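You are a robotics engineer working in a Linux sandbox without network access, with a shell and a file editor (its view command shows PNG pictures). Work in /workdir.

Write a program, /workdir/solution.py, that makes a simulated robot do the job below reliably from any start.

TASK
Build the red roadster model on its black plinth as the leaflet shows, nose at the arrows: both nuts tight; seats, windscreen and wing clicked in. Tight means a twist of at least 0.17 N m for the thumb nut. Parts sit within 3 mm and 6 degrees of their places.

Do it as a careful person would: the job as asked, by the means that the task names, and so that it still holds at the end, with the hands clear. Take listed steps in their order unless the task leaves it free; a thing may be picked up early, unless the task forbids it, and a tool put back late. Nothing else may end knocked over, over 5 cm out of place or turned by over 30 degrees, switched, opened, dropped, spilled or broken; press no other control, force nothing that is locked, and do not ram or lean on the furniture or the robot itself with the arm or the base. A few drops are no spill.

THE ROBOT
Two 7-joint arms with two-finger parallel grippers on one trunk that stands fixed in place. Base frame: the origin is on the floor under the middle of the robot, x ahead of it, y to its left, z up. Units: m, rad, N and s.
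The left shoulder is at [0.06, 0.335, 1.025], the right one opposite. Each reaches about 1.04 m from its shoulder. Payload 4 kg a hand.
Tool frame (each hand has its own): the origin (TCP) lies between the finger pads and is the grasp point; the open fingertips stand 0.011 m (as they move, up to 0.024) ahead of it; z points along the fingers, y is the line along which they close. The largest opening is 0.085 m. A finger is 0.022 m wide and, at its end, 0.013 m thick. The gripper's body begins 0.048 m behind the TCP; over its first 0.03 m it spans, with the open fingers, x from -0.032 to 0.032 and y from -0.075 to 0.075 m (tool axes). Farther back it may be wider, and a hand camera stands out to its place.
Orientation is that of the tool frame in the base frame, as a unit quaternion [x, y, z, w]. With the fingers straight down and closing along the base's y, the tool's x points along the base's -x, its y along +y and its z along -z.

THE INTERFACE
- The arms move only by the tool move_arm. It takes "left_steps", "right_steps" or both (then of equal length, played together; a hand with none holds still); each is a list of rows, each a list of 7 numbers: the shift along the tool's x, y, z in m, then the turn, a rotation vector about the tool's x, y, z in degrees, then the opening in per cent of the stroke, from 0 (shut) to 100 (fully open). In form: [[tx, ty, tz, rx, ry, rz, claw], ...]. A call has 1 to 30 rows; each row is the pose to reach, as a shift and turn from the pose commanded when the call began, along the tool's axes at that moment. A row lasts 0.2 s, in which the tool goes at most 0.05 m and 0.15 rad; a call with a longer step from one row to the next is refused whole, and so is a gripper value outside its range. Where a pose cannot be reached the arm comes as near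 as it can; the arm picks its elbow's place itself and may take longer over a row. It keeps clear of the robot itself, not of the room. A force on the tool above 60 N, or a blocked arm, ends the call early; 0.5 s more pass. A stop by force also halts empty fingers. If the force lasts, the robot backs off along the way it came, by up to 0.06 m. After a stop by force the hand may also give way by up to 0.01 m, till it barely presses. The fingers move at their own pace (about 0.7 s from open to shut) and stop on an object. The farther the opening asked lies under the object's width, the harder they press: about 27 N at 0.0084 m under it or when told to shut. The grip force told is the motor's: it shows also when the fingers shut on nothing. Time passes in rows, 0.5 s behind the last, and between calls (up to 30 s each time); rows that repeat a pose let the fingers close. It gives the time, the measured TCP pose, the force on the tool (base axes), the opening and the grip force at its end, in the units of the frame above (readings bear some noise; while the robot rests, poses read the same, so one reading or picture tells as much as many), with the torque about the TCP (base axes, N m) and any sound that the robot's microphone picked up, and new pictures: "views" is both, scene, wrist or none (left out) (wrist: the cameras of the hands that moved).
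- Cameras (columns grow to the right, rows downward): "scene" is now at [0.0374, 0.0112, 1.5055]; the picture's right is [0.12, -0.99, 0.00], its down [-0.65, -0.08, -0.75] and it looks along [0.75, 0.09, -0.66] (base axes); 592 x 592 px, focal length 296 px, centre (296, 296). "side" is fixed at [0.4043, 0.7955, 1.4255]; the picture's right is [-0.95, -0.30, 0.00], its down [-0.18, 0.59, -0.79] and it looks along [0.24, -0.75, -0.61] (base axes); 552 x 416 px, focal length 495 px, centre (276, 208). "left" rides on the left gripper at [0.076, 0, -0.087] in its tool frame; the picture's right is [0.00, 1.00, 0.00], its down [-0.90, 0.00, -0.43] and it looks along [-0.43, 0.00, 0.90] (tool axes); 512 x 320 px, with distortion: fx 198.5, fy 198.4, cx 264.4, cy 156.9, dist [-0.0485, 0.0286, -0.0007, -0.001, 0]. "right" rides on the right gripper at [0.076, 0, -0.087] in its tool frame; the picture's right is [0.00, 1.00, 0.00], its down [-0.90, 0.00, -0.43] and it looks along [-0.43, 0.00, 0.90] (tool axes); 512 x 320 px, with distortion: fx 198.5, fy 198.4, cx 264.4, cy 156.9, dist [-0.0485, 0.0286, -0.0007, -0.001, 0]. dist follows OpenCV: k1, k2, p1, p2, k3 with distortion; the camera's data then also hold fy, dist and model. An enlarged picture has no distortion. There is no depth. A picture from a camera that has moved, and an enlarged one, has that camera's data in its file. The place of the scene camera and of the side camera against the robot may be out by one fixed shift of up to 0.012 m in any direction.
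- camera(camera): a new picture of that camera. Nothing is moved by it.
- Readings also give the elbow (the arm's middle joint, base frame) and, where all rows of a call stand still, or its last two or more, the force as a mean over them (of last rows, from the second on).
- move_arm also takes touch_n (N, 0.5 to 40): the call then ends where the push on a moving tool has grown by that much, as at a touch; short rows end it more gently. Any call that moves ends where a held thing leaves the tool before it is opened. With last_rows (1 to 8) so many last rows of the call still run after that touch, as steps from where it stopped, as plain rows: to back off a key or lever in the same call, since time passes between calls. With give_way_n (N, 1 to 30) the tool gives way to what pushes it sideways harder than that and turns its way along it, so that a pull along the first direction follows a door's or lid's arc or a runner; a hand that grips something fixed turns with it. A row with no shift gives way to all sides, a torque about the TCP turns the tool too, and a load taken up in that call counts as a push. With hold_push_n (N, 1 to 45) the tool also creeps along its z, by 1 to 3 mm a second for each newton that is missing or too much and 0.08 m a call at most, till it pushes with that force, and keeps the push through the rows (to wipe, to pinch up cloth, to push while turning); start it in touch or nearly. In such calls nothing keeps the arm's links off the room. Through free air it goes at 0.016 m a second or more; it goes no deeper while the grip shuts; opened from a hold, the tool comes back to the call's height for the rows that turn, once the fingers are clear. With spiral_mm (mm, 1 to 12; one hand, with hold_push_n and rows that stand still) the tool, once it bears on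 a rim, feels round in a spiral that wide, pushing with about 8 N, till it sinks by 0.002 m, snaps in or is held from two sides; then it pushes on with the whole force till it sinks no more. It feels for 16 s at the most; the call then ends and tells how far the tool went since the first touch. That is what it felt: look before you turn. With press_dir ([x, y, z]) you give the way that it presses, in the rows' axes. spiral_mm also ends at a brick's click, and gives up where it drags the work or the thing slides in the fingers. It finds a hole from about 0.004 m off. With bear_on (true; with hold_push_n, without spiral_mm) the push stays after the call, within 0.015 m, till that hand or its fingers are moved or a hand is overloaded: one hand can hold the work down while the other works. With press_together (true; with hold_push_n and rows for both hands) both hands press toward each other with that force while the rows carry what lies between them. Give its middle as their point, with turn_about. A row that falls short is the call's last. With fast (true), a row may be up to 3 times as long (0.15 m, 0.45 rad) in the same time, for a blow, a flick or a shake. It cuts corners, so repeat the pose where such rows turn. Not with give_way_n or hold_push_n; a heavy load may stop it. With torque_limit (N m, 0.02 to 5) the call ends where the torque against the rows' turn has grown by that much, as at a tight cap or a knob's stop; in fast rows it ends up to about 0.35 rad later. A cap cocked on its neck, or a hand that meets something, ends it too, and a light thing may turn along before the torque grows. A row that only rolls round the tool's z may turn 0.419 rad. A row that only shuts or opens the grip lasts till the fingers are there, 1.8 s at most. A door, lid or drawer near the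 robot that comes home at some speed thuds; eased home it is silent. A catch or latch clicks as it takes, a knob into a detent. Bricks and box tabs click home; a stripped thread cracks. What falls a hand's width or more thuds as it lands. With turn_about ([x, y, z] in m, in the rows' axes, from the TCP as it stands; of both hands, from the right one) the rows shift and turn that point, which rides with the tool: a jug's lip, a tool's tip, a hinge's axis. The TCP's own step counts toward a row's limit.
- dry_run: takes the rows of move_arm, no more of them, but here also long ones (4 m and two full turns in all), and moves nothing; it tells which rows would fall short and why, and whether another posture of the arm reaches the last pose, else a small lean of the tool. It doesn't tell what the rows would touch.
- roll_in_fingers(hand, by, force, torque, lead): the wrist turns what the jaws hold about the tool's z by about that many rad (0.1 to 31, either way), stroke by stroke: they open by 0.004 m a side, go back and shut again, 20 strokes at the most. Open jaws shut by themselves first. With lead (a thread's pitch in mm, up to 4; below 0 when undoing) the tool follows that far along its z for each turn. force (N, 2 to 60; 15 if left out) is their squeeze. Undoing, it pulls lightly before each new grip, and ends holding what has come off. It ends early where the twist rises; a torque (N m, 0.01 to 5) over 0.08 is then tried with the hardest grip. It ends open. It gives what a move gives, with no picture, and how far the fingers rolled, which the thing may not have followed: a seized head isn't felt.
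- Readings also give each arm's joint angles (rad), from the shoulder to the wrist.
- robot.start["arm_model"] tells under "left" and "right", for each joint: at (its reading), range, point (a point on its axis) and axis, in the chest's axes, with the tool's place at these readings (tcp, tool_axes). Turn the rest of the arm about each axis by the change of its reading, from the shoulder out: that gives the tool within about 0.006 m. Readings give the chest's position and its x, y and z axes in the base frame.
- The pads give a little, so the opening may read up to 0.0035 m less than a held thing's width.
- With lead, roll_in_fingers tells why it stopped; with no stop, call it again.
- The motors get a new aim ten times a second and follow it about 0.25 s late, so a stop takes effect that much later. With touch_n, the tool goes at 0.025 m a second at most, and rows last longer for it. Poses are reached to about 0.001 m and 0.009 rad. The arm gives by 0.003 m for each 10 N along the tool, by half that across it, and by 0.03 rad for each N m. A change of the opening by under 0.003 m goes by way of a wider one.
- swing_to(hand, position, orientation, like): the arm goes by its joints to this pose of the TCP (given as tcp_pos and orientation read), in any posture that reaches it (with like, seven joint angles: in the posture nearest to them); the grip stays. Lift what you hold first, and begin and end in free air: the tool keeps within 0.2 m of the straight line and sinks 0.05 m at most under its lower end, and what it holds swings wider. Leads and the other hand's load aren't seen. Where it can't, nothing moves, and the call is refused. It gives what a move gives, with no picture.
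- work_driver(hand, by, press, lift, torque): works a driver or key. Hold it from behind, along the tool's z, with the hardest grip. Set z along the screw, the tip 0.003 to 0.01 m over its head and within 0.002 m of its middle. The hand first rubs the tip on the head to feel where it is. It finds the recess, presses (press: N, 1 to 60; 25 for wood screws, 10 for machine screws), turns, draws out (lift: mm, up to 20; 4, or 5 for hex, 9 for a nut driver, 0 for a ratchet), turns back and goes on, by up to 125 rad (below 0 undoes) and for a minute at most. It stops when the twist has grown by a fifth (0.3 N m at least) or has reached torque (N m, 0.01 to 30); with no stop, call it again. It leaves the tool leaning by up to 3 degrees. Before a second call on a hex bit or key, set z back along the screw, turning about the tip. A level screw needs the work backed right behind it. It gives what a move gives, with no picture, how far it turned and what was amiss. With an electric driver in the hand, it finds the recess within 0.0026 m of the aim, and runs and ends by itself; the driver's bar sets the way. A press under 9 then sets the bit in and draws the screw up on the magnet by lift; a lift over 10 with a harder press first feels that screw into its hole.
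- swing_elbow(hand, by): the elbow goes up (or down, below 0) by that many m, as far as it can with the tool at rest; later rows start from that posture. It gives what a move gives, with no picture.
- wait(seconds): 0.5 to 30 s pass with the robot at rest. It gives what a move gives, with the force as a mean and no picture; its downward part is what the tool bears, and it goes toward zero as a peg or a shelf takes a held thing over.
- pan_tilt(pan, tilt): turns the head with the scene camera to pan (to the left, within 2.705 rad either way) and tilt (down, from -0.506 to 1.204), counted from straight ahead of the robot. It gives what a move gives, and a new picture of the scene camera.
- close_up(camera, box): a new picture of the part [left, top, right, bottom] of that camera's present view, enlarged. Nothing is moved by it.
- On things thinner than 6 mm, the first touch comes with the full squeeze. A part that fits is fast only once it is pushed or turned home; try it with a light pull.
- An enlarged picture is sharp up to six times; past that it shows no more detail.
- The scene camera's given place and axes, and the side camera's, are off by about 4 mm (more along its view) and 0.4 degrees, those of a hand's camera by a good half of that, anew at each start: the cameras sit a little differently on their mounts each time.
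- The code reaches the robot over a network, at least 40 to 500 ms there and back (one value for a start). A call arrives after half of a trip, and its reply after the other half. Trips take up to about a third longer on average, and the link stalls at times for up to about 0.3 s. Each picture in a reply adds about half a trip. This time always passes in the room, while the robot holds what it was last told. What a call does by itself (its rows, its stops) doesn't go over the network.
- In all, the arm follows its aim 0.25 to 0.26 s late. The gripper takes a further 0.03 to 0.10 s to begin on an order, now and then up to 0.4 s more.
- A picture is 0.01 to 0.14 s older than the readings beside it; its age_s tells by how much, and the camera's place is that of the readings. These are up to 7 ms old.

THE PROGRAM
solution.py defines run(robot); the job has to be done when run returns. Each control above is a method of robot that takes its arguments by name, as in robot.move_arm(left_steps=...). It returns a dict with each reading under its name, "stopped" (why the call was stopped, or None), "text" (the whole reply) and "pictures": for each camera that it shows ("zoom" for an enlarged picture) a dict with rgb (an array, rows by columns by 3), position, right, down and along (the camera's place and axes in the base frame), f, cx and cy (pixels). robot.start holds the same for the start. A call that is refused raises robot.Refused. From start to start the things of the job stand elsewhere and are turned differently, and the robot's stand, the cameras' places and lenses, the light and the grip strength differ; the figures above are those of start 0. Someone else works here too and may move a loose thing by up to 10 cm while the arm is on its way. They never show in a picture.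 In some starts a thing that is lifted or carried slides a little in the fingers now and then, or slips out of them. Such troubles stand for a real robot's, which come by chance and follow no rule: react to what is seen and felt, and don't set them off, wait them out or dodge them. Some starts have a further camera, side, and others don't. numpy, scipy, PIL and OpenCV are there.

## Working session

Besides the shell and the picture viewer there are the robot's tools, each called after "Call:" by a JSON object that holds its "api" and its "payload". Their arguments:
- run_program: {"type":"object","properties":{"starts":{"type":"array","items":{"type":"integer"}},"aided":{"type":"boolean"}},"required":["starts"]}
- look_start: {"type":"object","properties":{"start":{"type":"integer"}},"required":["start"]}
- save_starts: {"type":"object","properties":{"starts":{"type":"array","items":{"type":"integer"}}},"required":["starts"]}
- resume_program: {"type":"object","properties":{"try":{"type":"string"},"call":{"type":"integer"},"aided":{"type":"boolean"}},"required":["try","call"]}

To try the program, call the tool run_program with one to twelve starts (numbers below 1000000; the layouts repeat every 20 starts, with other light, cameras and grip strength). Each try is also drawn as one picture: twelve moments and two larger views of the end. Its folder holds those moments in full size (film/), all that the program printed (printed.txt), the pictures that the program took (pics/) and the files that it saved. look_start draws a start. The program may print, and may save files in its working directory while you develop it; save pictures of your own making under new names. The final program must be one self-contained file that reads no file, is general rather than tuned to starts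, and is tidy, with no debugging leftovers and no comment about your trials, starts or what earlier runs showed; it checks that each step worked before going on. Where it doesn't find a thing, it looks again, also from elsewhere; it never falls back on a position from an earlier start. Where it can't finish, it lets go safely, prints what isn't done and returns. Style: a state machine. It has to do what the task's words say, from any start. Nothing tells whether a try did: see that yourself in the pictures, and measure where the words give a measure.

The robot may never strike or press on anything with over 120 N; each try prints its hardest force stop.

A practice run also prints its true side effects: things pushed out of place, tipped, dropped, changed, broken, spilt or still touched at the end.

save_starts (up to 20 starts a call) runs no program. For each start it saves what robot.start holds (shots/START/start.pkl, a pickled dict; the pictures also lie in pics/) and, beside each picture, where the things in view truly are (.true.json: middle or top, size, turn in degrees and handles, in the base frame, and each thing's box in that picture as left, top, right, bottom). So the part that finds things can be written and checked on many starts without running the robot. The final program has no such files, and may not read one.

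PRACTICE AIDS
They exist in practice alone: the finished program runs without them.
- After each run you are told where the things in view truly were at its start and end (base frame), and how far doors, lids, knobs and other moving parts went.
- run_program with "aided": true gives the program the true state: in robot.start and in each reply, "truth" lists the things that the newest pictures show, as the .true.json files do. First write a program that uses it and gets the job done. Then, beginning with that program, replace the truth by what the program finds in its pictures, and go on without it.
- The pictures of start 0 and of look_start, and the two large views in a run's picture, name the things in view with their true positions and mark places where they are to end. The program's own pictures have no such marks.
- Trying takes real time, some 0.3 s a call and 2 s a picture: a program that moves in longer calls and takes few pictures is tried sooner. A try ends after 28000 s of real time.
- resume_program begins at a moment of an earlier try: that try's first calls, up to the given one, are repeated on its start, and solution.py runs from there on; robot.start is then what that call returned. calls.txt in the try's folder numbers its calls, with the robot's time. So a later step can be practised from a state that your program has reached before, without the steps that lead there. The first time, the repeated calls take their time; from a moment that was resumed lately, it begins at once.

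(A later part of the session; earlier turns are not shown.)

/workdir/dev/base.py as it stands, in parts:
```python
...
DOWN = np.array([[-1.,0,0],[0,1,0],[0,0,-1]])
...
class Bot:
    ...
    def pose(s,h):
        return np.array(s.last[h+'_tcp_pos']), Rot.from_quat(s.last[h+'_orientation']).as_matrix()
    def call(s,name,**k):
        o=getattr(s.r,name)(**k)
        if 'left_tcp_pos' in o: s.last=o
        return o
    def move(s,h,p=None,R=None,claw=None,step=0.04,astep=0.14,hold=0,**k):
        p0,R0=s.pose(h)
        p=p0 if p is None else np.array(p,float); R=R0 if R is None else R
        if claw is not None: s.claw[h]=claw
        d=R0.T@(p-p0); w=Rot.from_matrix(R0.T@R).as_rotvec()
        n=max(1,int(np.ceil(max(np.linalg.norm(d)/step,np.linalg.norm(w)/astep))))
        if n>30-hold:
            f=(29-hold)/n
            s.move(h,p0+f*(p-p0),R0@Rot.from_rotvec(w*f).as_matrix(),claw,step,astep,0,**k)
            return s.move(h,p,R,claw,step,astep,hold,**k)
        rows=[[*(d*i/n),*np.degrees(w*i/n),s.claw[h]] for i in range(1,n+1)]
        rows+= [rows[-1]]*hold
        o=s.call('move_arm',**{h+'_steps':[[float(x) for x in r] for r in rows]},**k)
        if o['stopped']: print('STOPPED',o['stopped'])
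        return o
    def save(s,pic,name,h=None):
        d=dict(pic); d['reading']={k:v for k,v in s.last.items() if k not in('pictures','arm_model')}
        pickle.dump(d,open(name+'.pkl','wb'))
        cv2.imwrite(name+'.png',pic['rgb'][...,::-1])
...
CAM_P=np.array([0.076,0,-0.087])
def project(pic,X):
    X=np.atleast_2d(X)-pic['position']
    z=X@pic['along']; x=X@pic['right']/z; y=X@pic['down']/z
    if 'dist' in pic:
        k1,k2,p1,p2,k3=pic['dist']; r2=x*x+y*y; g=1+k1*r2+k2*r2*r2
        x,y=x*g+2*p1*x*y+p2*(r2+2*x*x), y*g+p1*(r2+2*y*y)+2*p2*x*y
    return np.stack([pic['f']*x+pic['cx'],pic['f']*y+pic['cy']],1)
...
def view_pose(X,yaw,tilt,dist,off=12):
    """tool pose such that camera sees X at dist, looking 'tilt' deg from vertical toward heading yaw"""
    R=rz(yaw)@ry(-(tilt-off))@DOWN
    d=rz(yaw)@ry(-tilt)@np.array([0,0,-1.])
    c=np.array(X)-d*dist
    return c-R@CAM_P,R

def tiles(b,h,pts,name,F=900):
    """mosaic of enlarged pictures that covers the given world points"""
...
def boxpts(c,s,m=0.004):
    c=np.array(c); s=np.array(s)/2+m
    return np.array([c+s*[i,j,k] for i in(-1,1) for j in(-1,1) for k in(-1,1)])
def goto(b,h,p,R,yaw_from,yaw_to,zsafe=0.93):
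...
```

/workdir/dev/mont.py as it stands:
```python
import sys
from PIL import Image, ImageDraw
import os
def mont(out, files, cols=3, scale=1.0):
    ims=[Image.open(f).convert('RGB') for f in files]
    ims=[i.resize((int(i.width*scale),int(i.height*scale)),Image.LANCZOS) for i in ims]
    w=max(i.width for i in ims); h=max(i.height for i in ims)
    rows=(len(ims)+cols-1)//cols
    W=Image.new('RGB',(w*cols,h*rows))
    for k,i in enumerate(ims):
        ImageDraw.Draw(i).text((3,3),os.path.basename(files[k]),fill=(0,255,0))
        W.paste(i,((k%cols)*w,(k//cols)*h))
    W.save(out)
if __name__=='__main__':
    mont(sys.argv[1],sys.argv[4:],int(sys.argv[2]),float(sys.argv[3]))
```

View /tmp/m1.png

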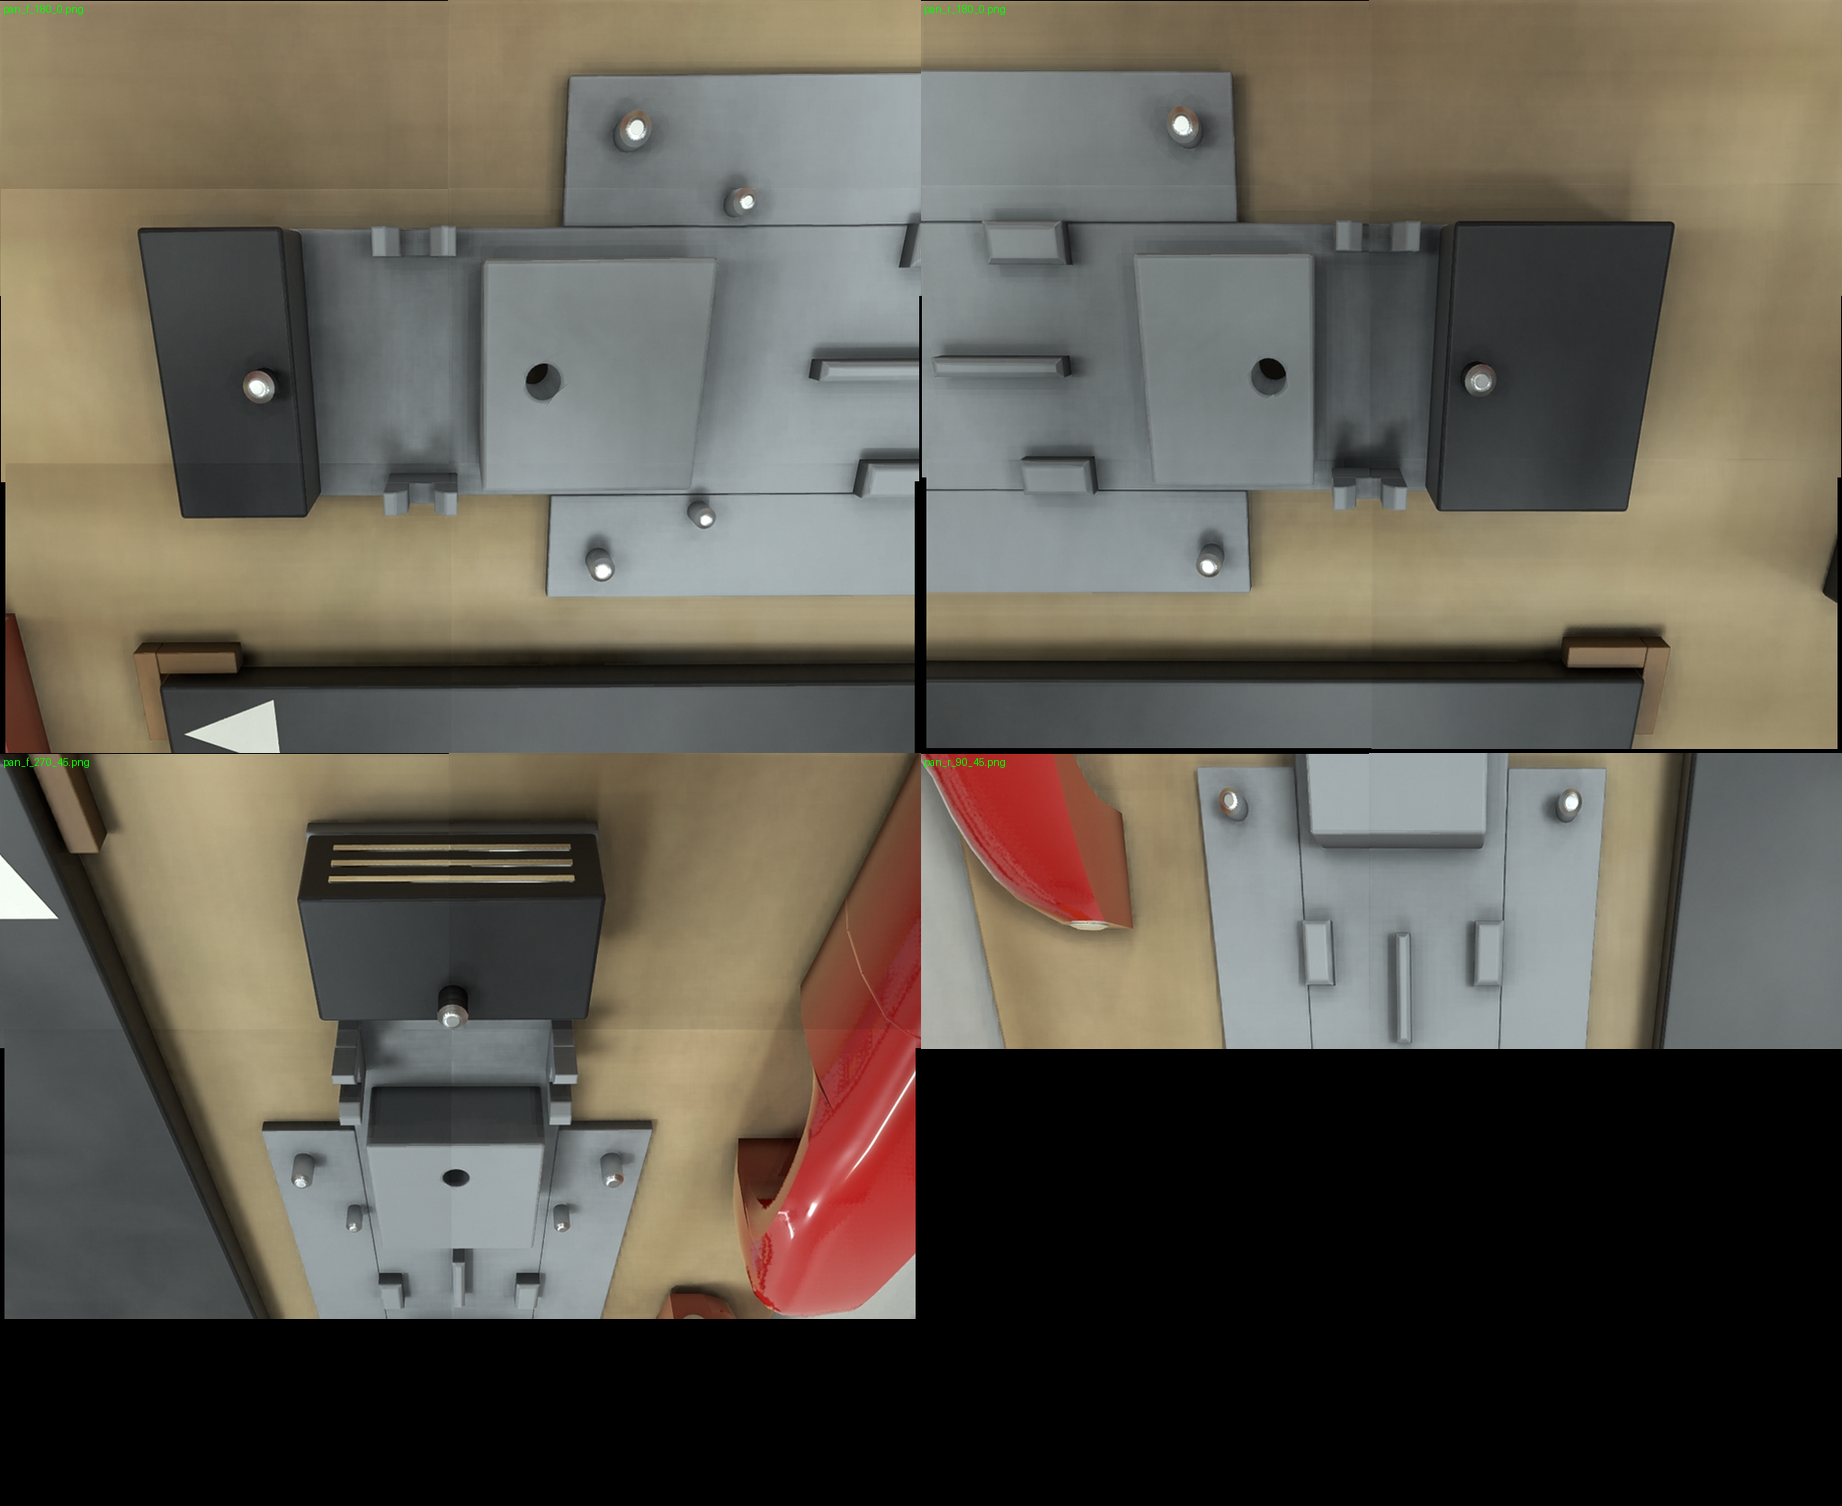

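View /tmp/m2.png

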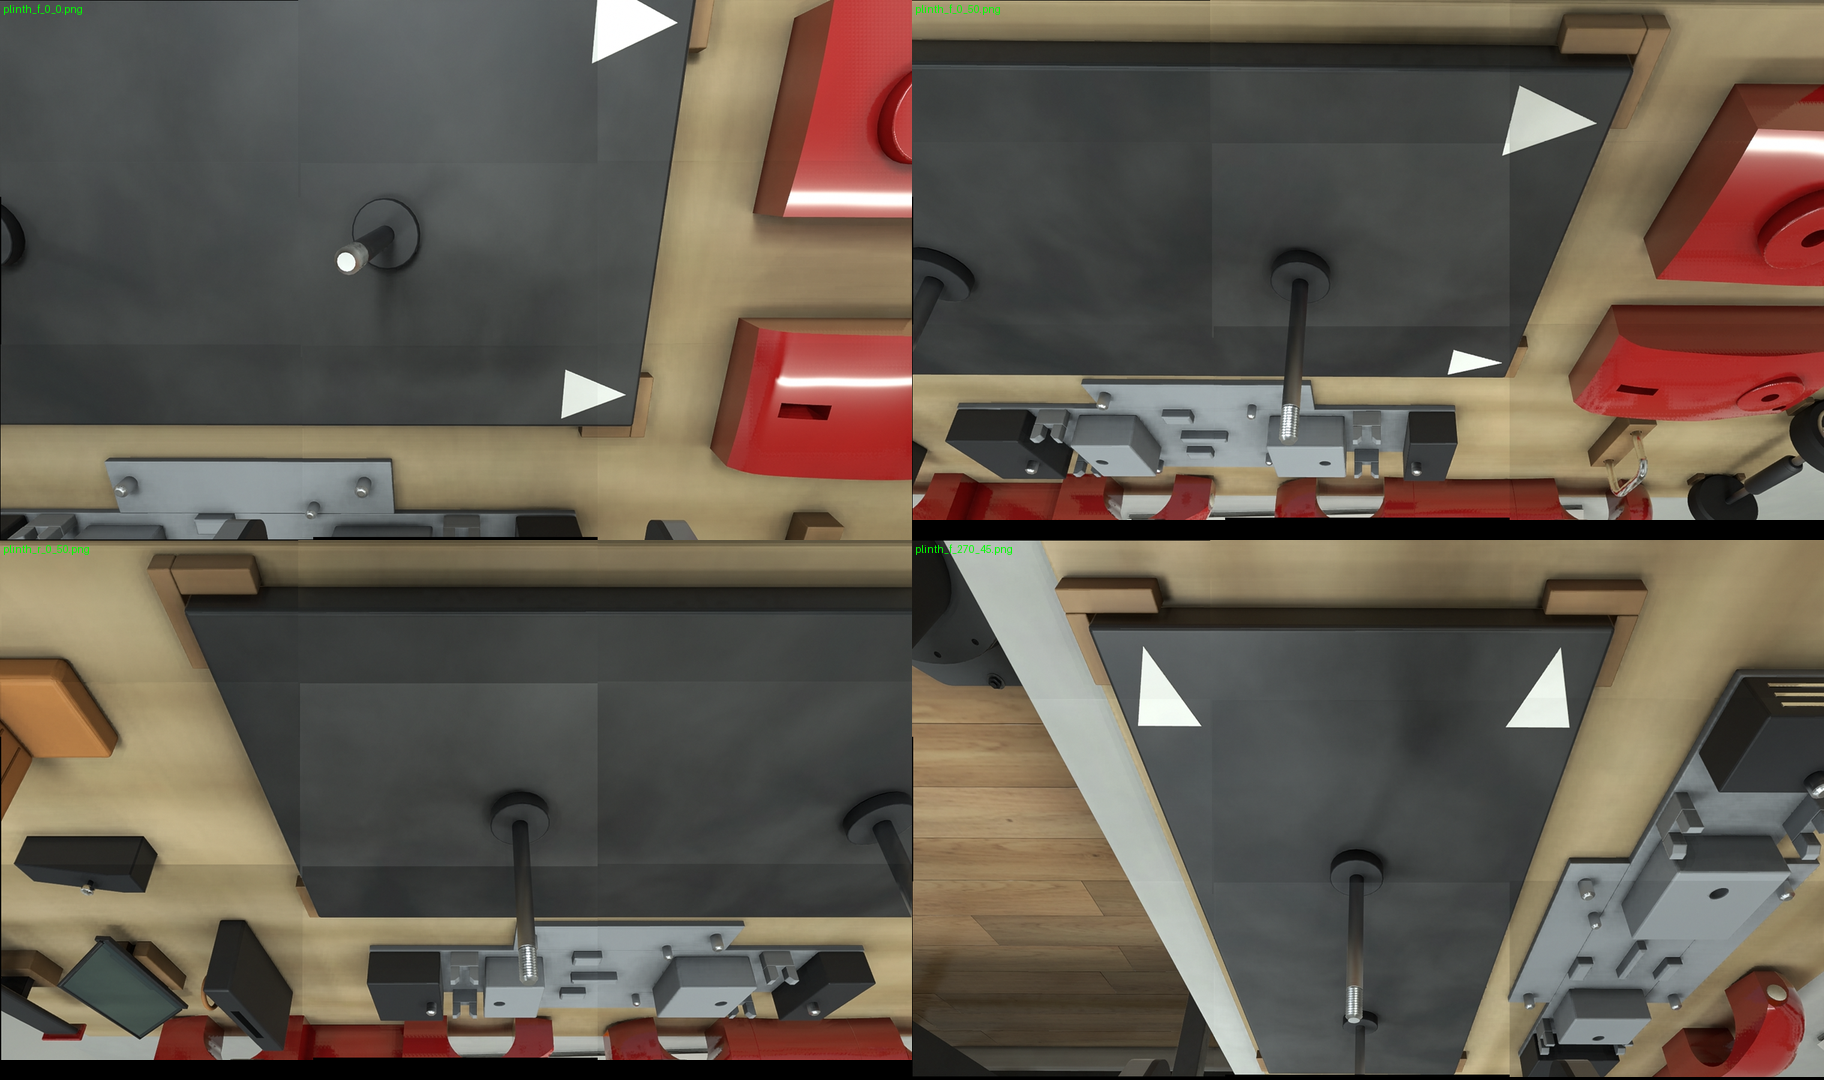

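View /tmp/m3.png

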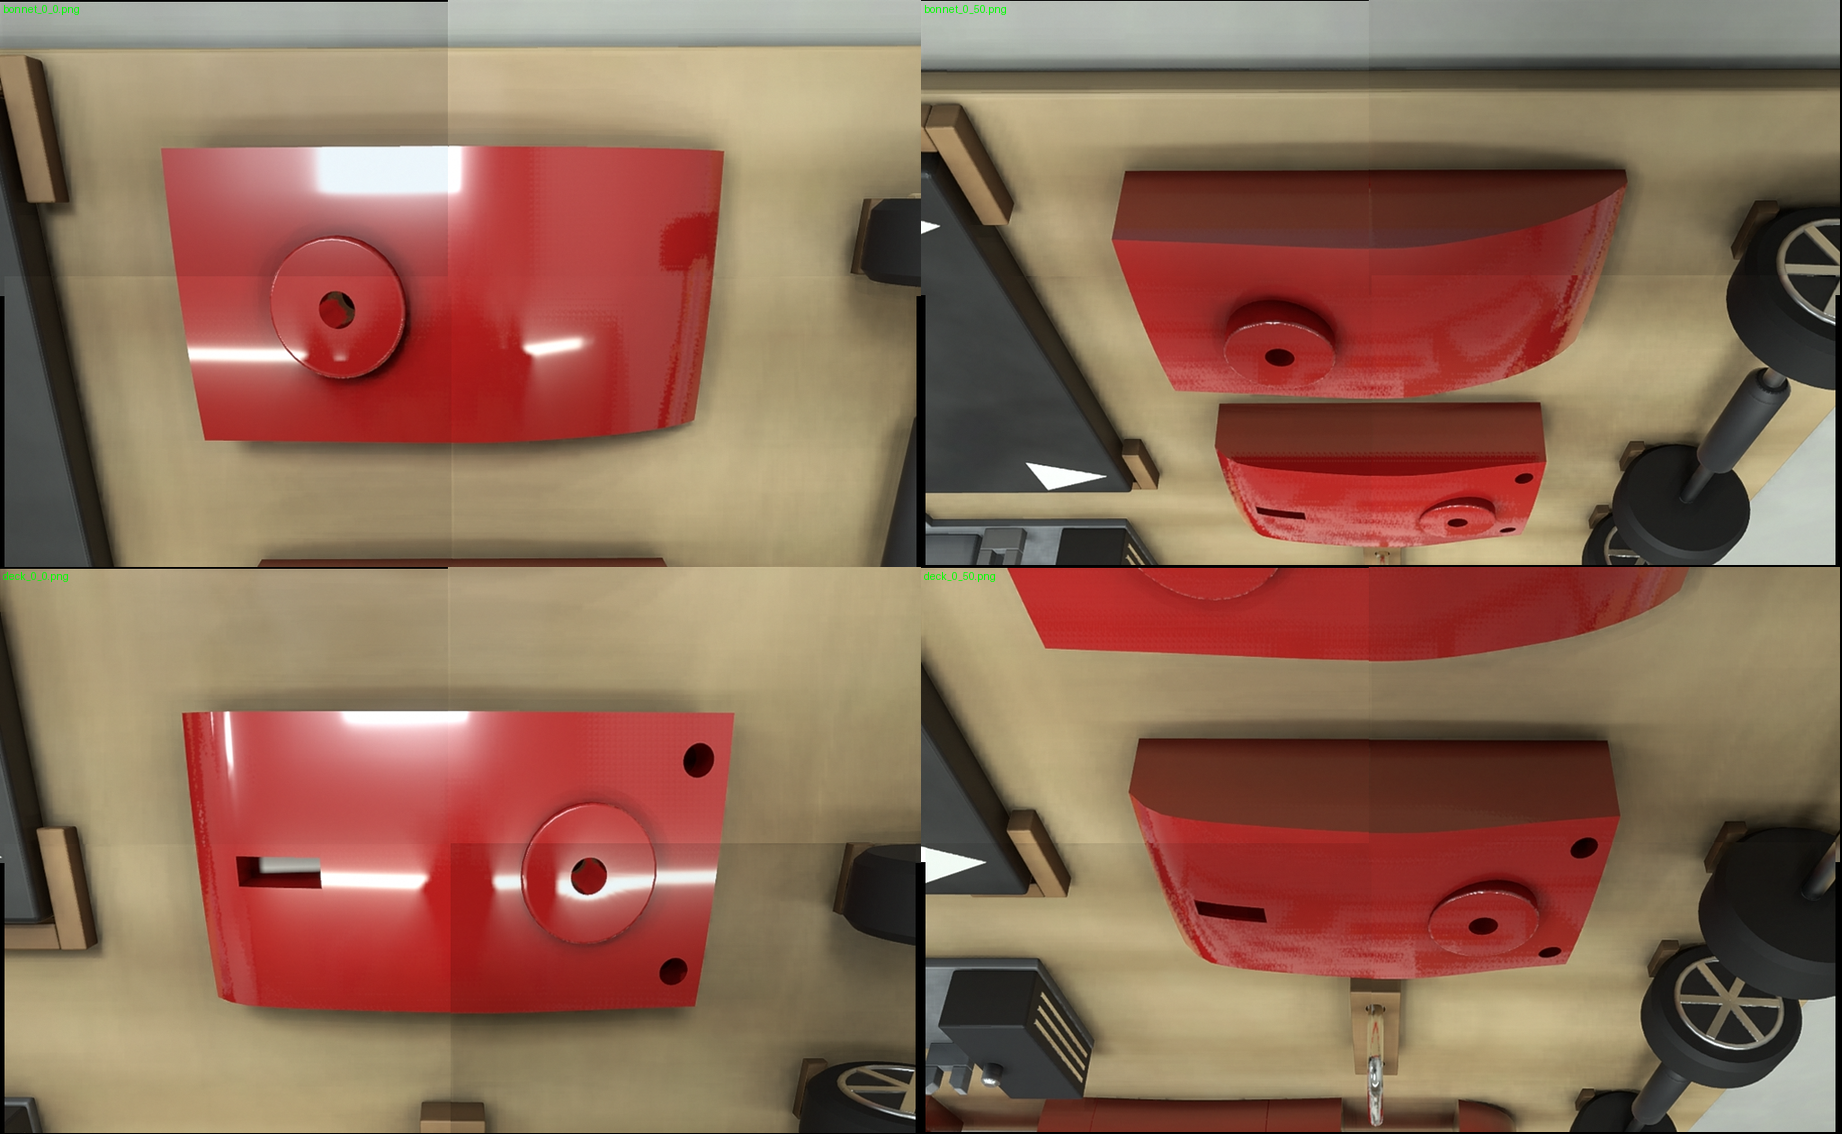

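View /tmp/m4.png

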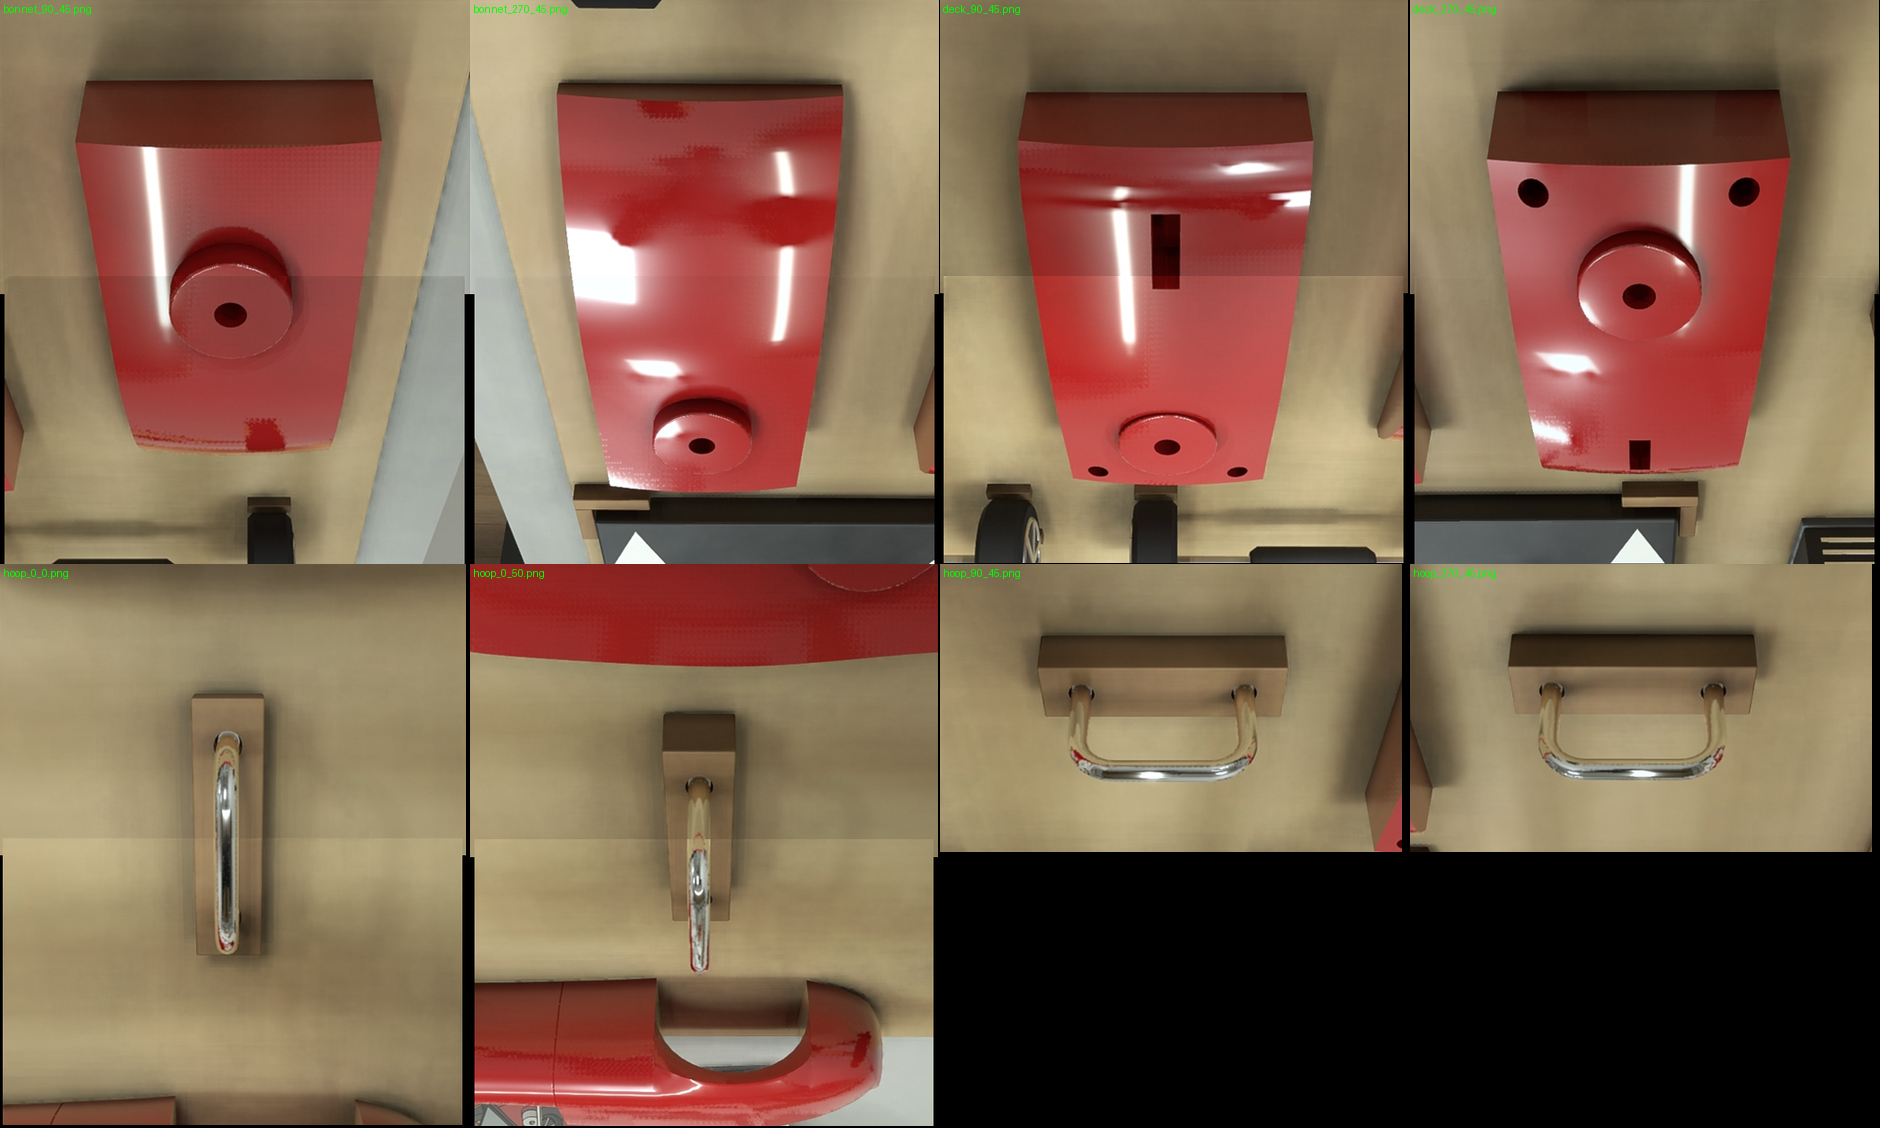

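```bash
cd /workdir/runs/004_start0; M="python3 ../../dev/mont.py"; $M /tmp/m1.png 4 0.8 console_0_0.png console_0_50.png console_-90_50.png console_-270_50.png seat_0_0.png seat_0_50.png seat_-90_50.png seat_-270_50.png nut_0_0.png nut_0_50.png nut_-90_50.png;  $M /tmp/m2.png 2 0.75 dash_-90_50.png dash_-270_50.png screen_-90_50.png screen_-270_50.png wing_-90_50.png wing_-270_50.png; $M /tmp/m3.png 4 0.75 dash_-180_0.png dash_0_50.png screen_-180_0.png screen_0_50.png wing_0_0.png wing_0_50.png wheel_0_0.png wheel_0_50.png
```

```text
(no output)
```

View /tmp/m1.png

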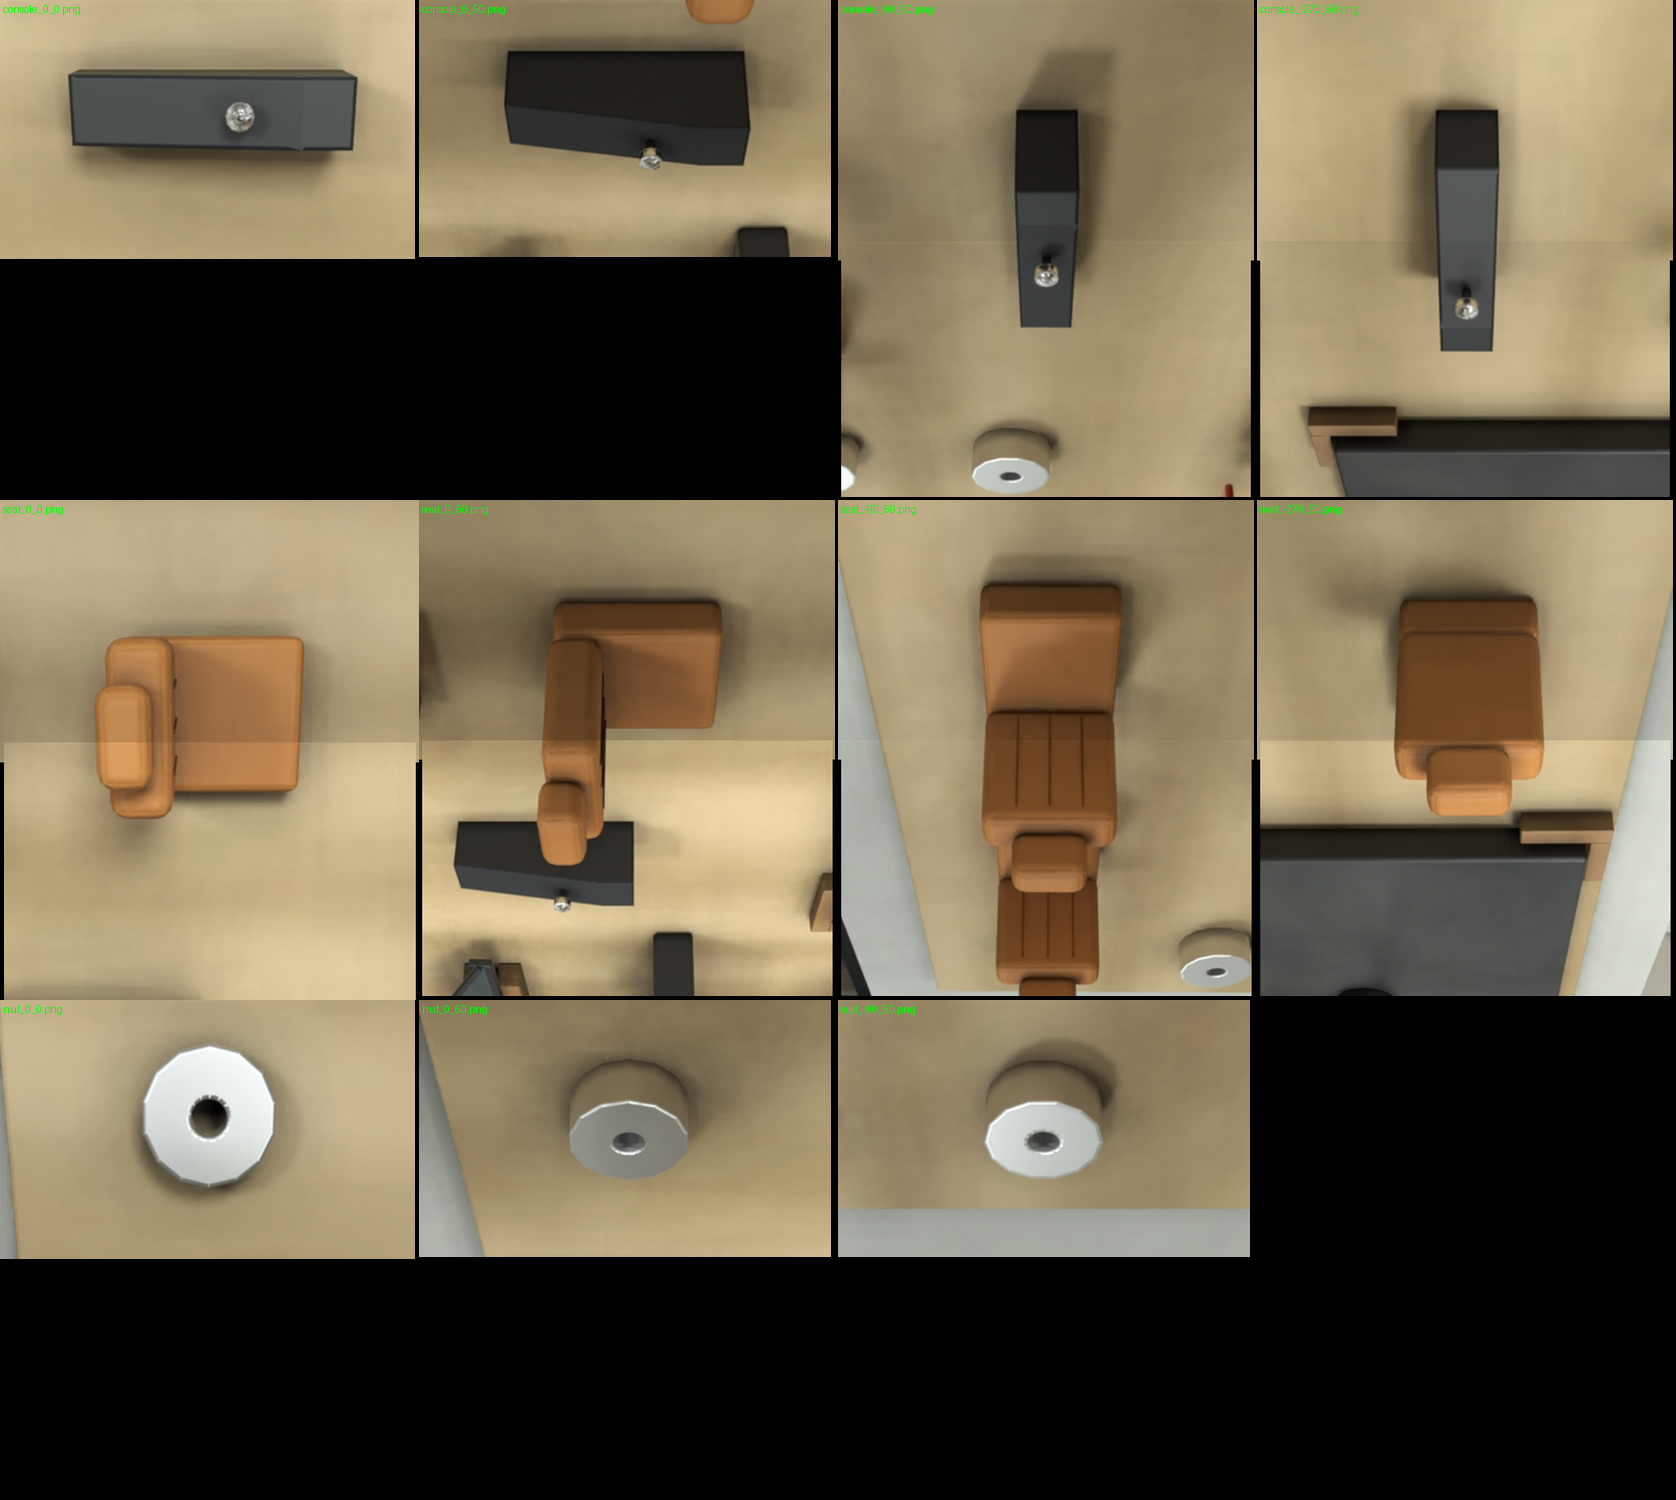

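View /tmp/m2.png

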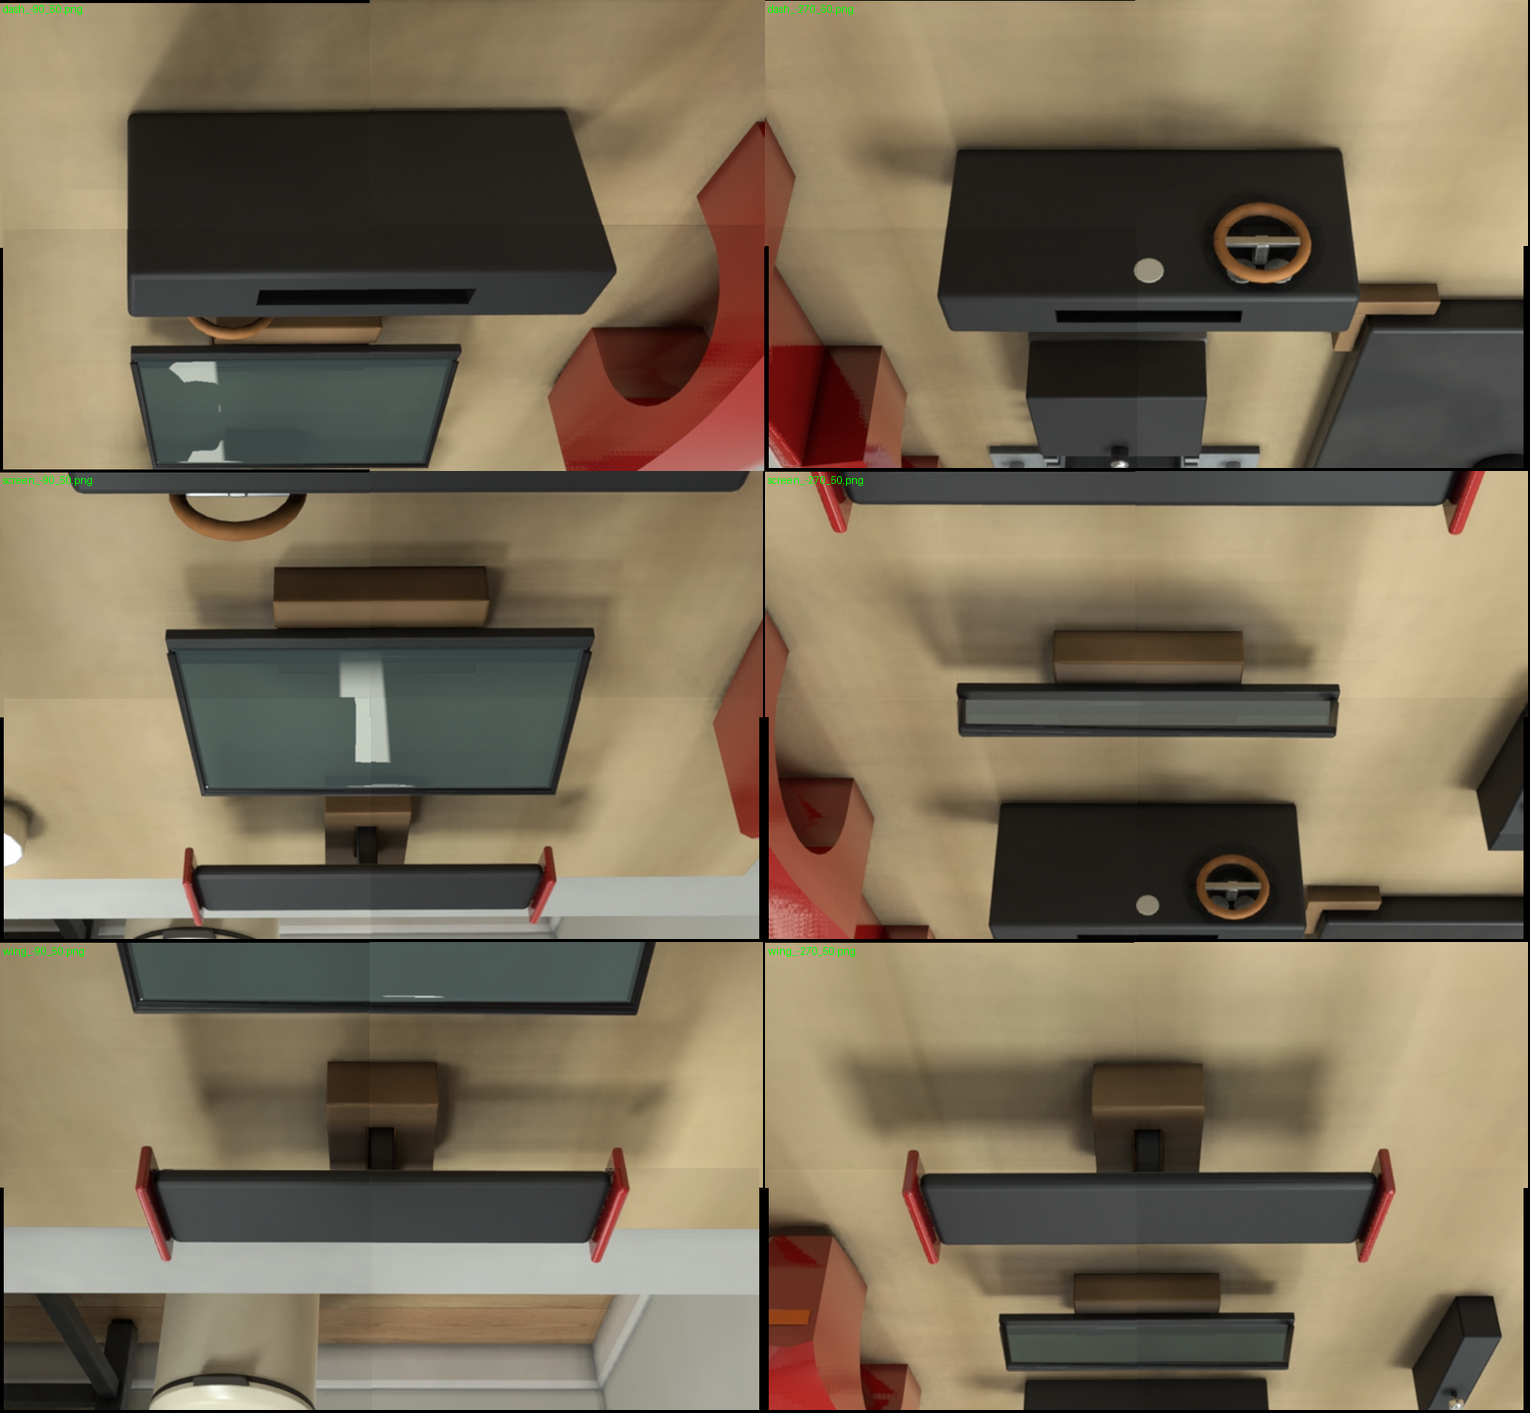

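View /tmp/m3.png

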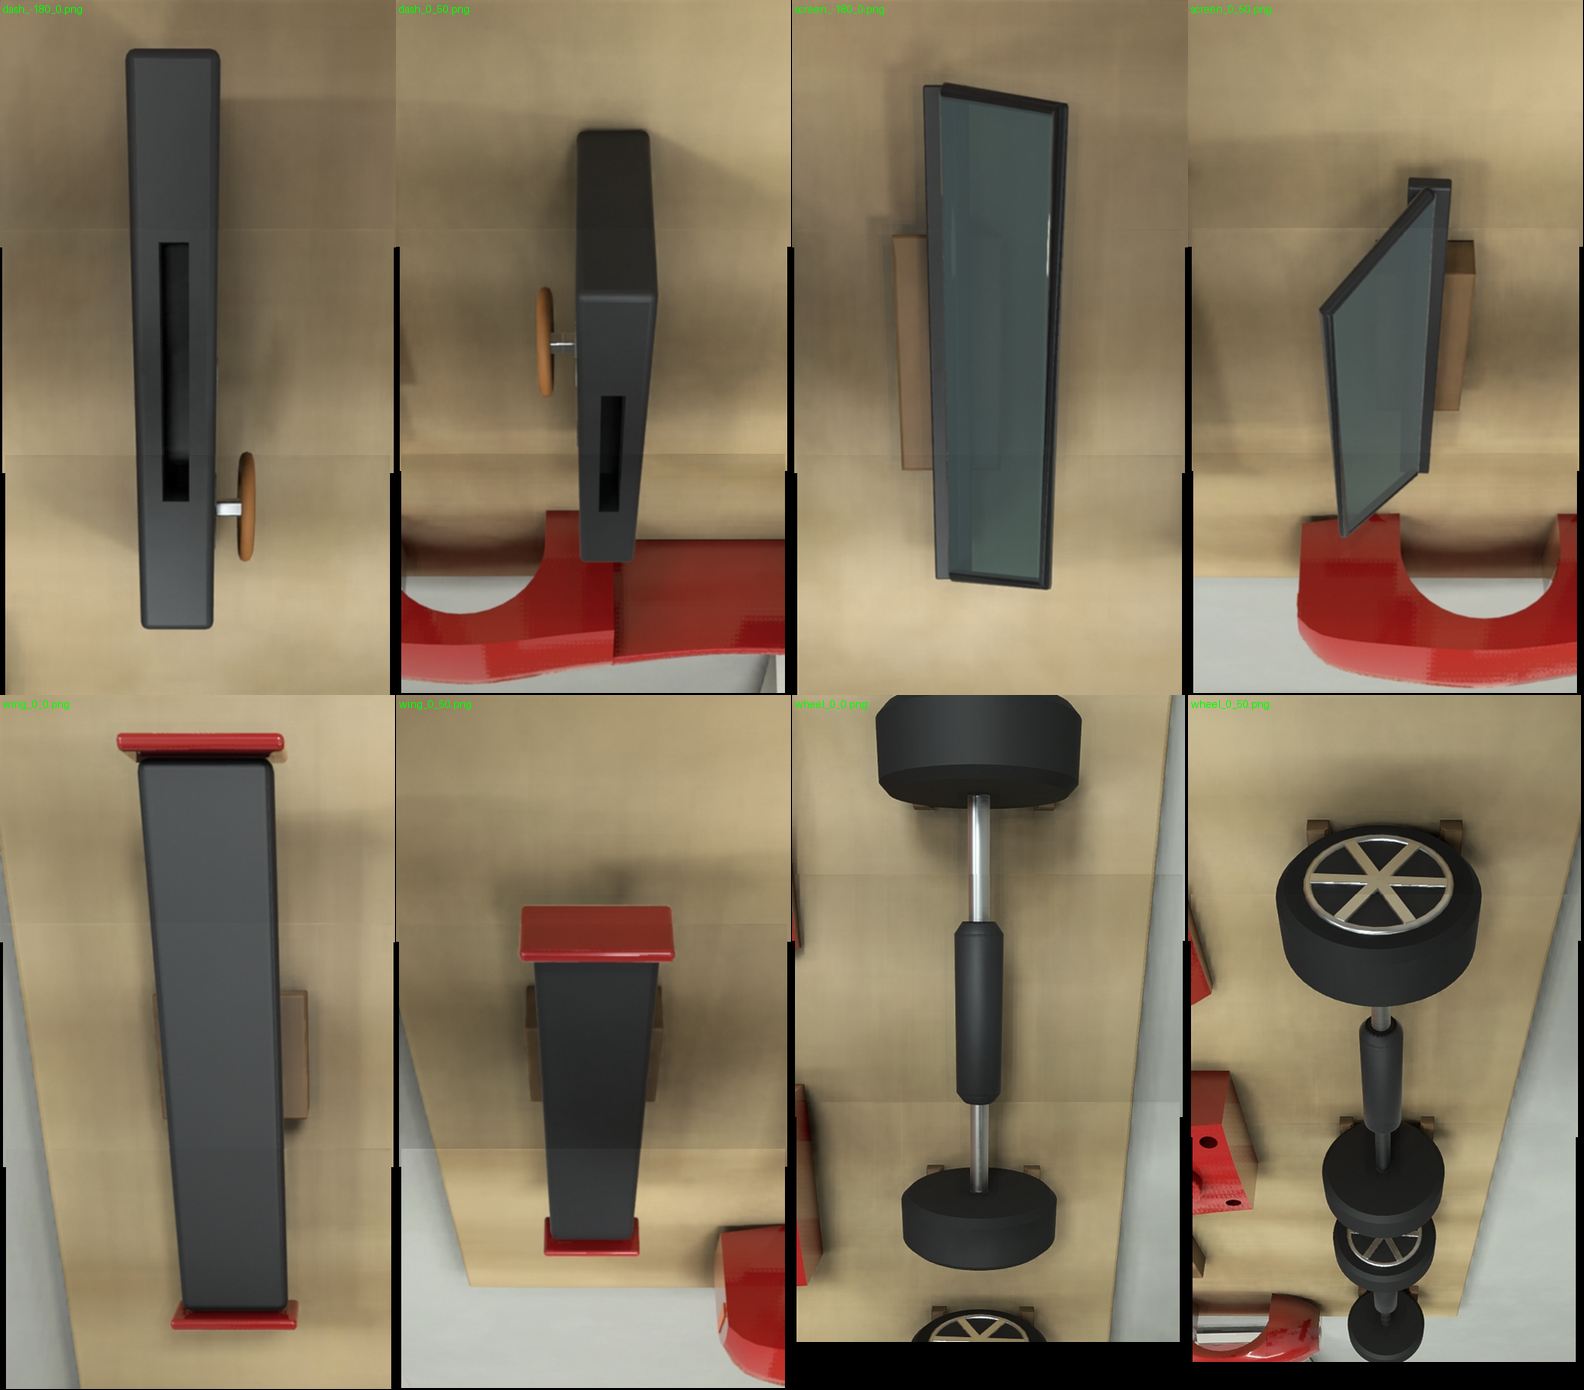

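```bash
cd /workdir; cat >> dev/base.py <<'EOF'

def lean_for(h,p,R,lim=0.715):
    """smallest lean toward the shoulder that brings the wrist within reach"""
    sh=np.array([0.06,0.335 if h=='left' else -0.335,1.025])
    d=np.array(p)-sh; d[2]=0; d/=np.linalg.norm(d); ax=np.cross(d,[0,0,1.])
    for a in np.arange(0,60,1.):
        Q=Rot.from_rotvec(ax*np.radians(a)).as_matrix()@R
        if np.linalg.norm(p-0.3095*Q[:,2]-sh)<lim: return Q,a
    return Q,a
EOF
cat > solution.py <<'EOF'
import sys; sys.path.insert(0,'/workdir/dev')
from base import *
def run(robot):
    b=Bot(robot)
    b.move('right',[0.5,-0.45,1.05],DOWN)
    for h,yc,sg in(('left',0.208,1),('right',-0.128,-1)):
        y=0
        for yaw,tilt in[(0,55),(0,30),(90*sg,40),(180*sg,0),(270*sg,40)]:
            for k,dy in enumerate((0.095,0,-0.095)):
                c=np.array([0.837,yc+dy,0.773])
                p,R=view_pose(c,yaw,tilt,0.21,off=12 if tilt else 0)
                cam=p+R@CAM_P
                for it in range(3):
                    Q,a=lean_for(h,p,R); p=cam-Q@CAM_P
                p[2]=max(p[2],0.86)
                goto(b,h,p,Q,y,yaw); y=yaw
                tiles(b,h,boxpts(c,[0.04,0.11,0.05]),f'fl{h[0]}{k}_{yaw}_{tilt}',F=750)
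        goto(b,h,np.array([0.5,0.45*sg,1.05]),DOWN,y,0)
    h='right'; y=0
    for yaw,tilt in[(0,20),(-90,30),(-180,10),(-270,40)]:
        c=np.array([0.6,0.14,0.765])
        p,R=view_pose(c,yaw,tilt,0.24,off=12)
        Q,a=lean_for(h,p,R)
        goto(b,h,p,Q,y,yaw); y=yaw
        tiles(b,h,boxpts(c,[0.15,0.14,0.02]),f'plinthR_{yaw}_{tilt}',F=700)
    goto(b,h,np.array([0.6,-0.1,0.9]),DOWN,y,0)
    np.set_printoptions(precision=5,suppress=True)
    def rep(o,tag):
        c=o['pictures']['right']; print(tag,o['time_s'],o['right_tcp_pos'],o['right_orientation'],o['right_contact_force'],c['position'],c['right'],c['along'])
    def rows(r,**k): return b.call('move_arm',right_steps=r,views='wrist',**k)
    z=[0,0,0,0,0,0,100]
    rep(rows([z]),'still'); rep(rows([z]*5),'still')
    for d in(0.0005,0.0005,-0.001,0.002,-0.0003,0.01,-0.01):
        rep(rows([[d,0,0,0,0,0,100]]),f'x {d}'); rep(rows([z]*3),'still')
    for d in(0.0005,-0.001,0.01):
        rep(rows([[0,0,d,0,0,0,100]]),f'z {d}'); rep(rows([z]*3),'still')
    for d in(0.3,-0.3,2):
        rep(rows([[0,0,0,d,0,0,100]]),f'rx {d}'); rep(rows([z]*3),'still')
    for c in(100,80,60,40,20,10,0):
        o=rows([[0,0,0,0,0,0,c]]); print(c,o['right_opening'],o['right_finger_force'])
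        tiles(b,h,np.array([b.pose(h)[0]+b.pose(h)[1]@[i*0.012,j*(0.02+c*0.0004),k] for i in(-1,1) for j in(-1,1) for k in(-0.02,0.028)]),f'fing_{c}',F=500)
    print(o['text'])
EOF
```

```text
(no output)
```

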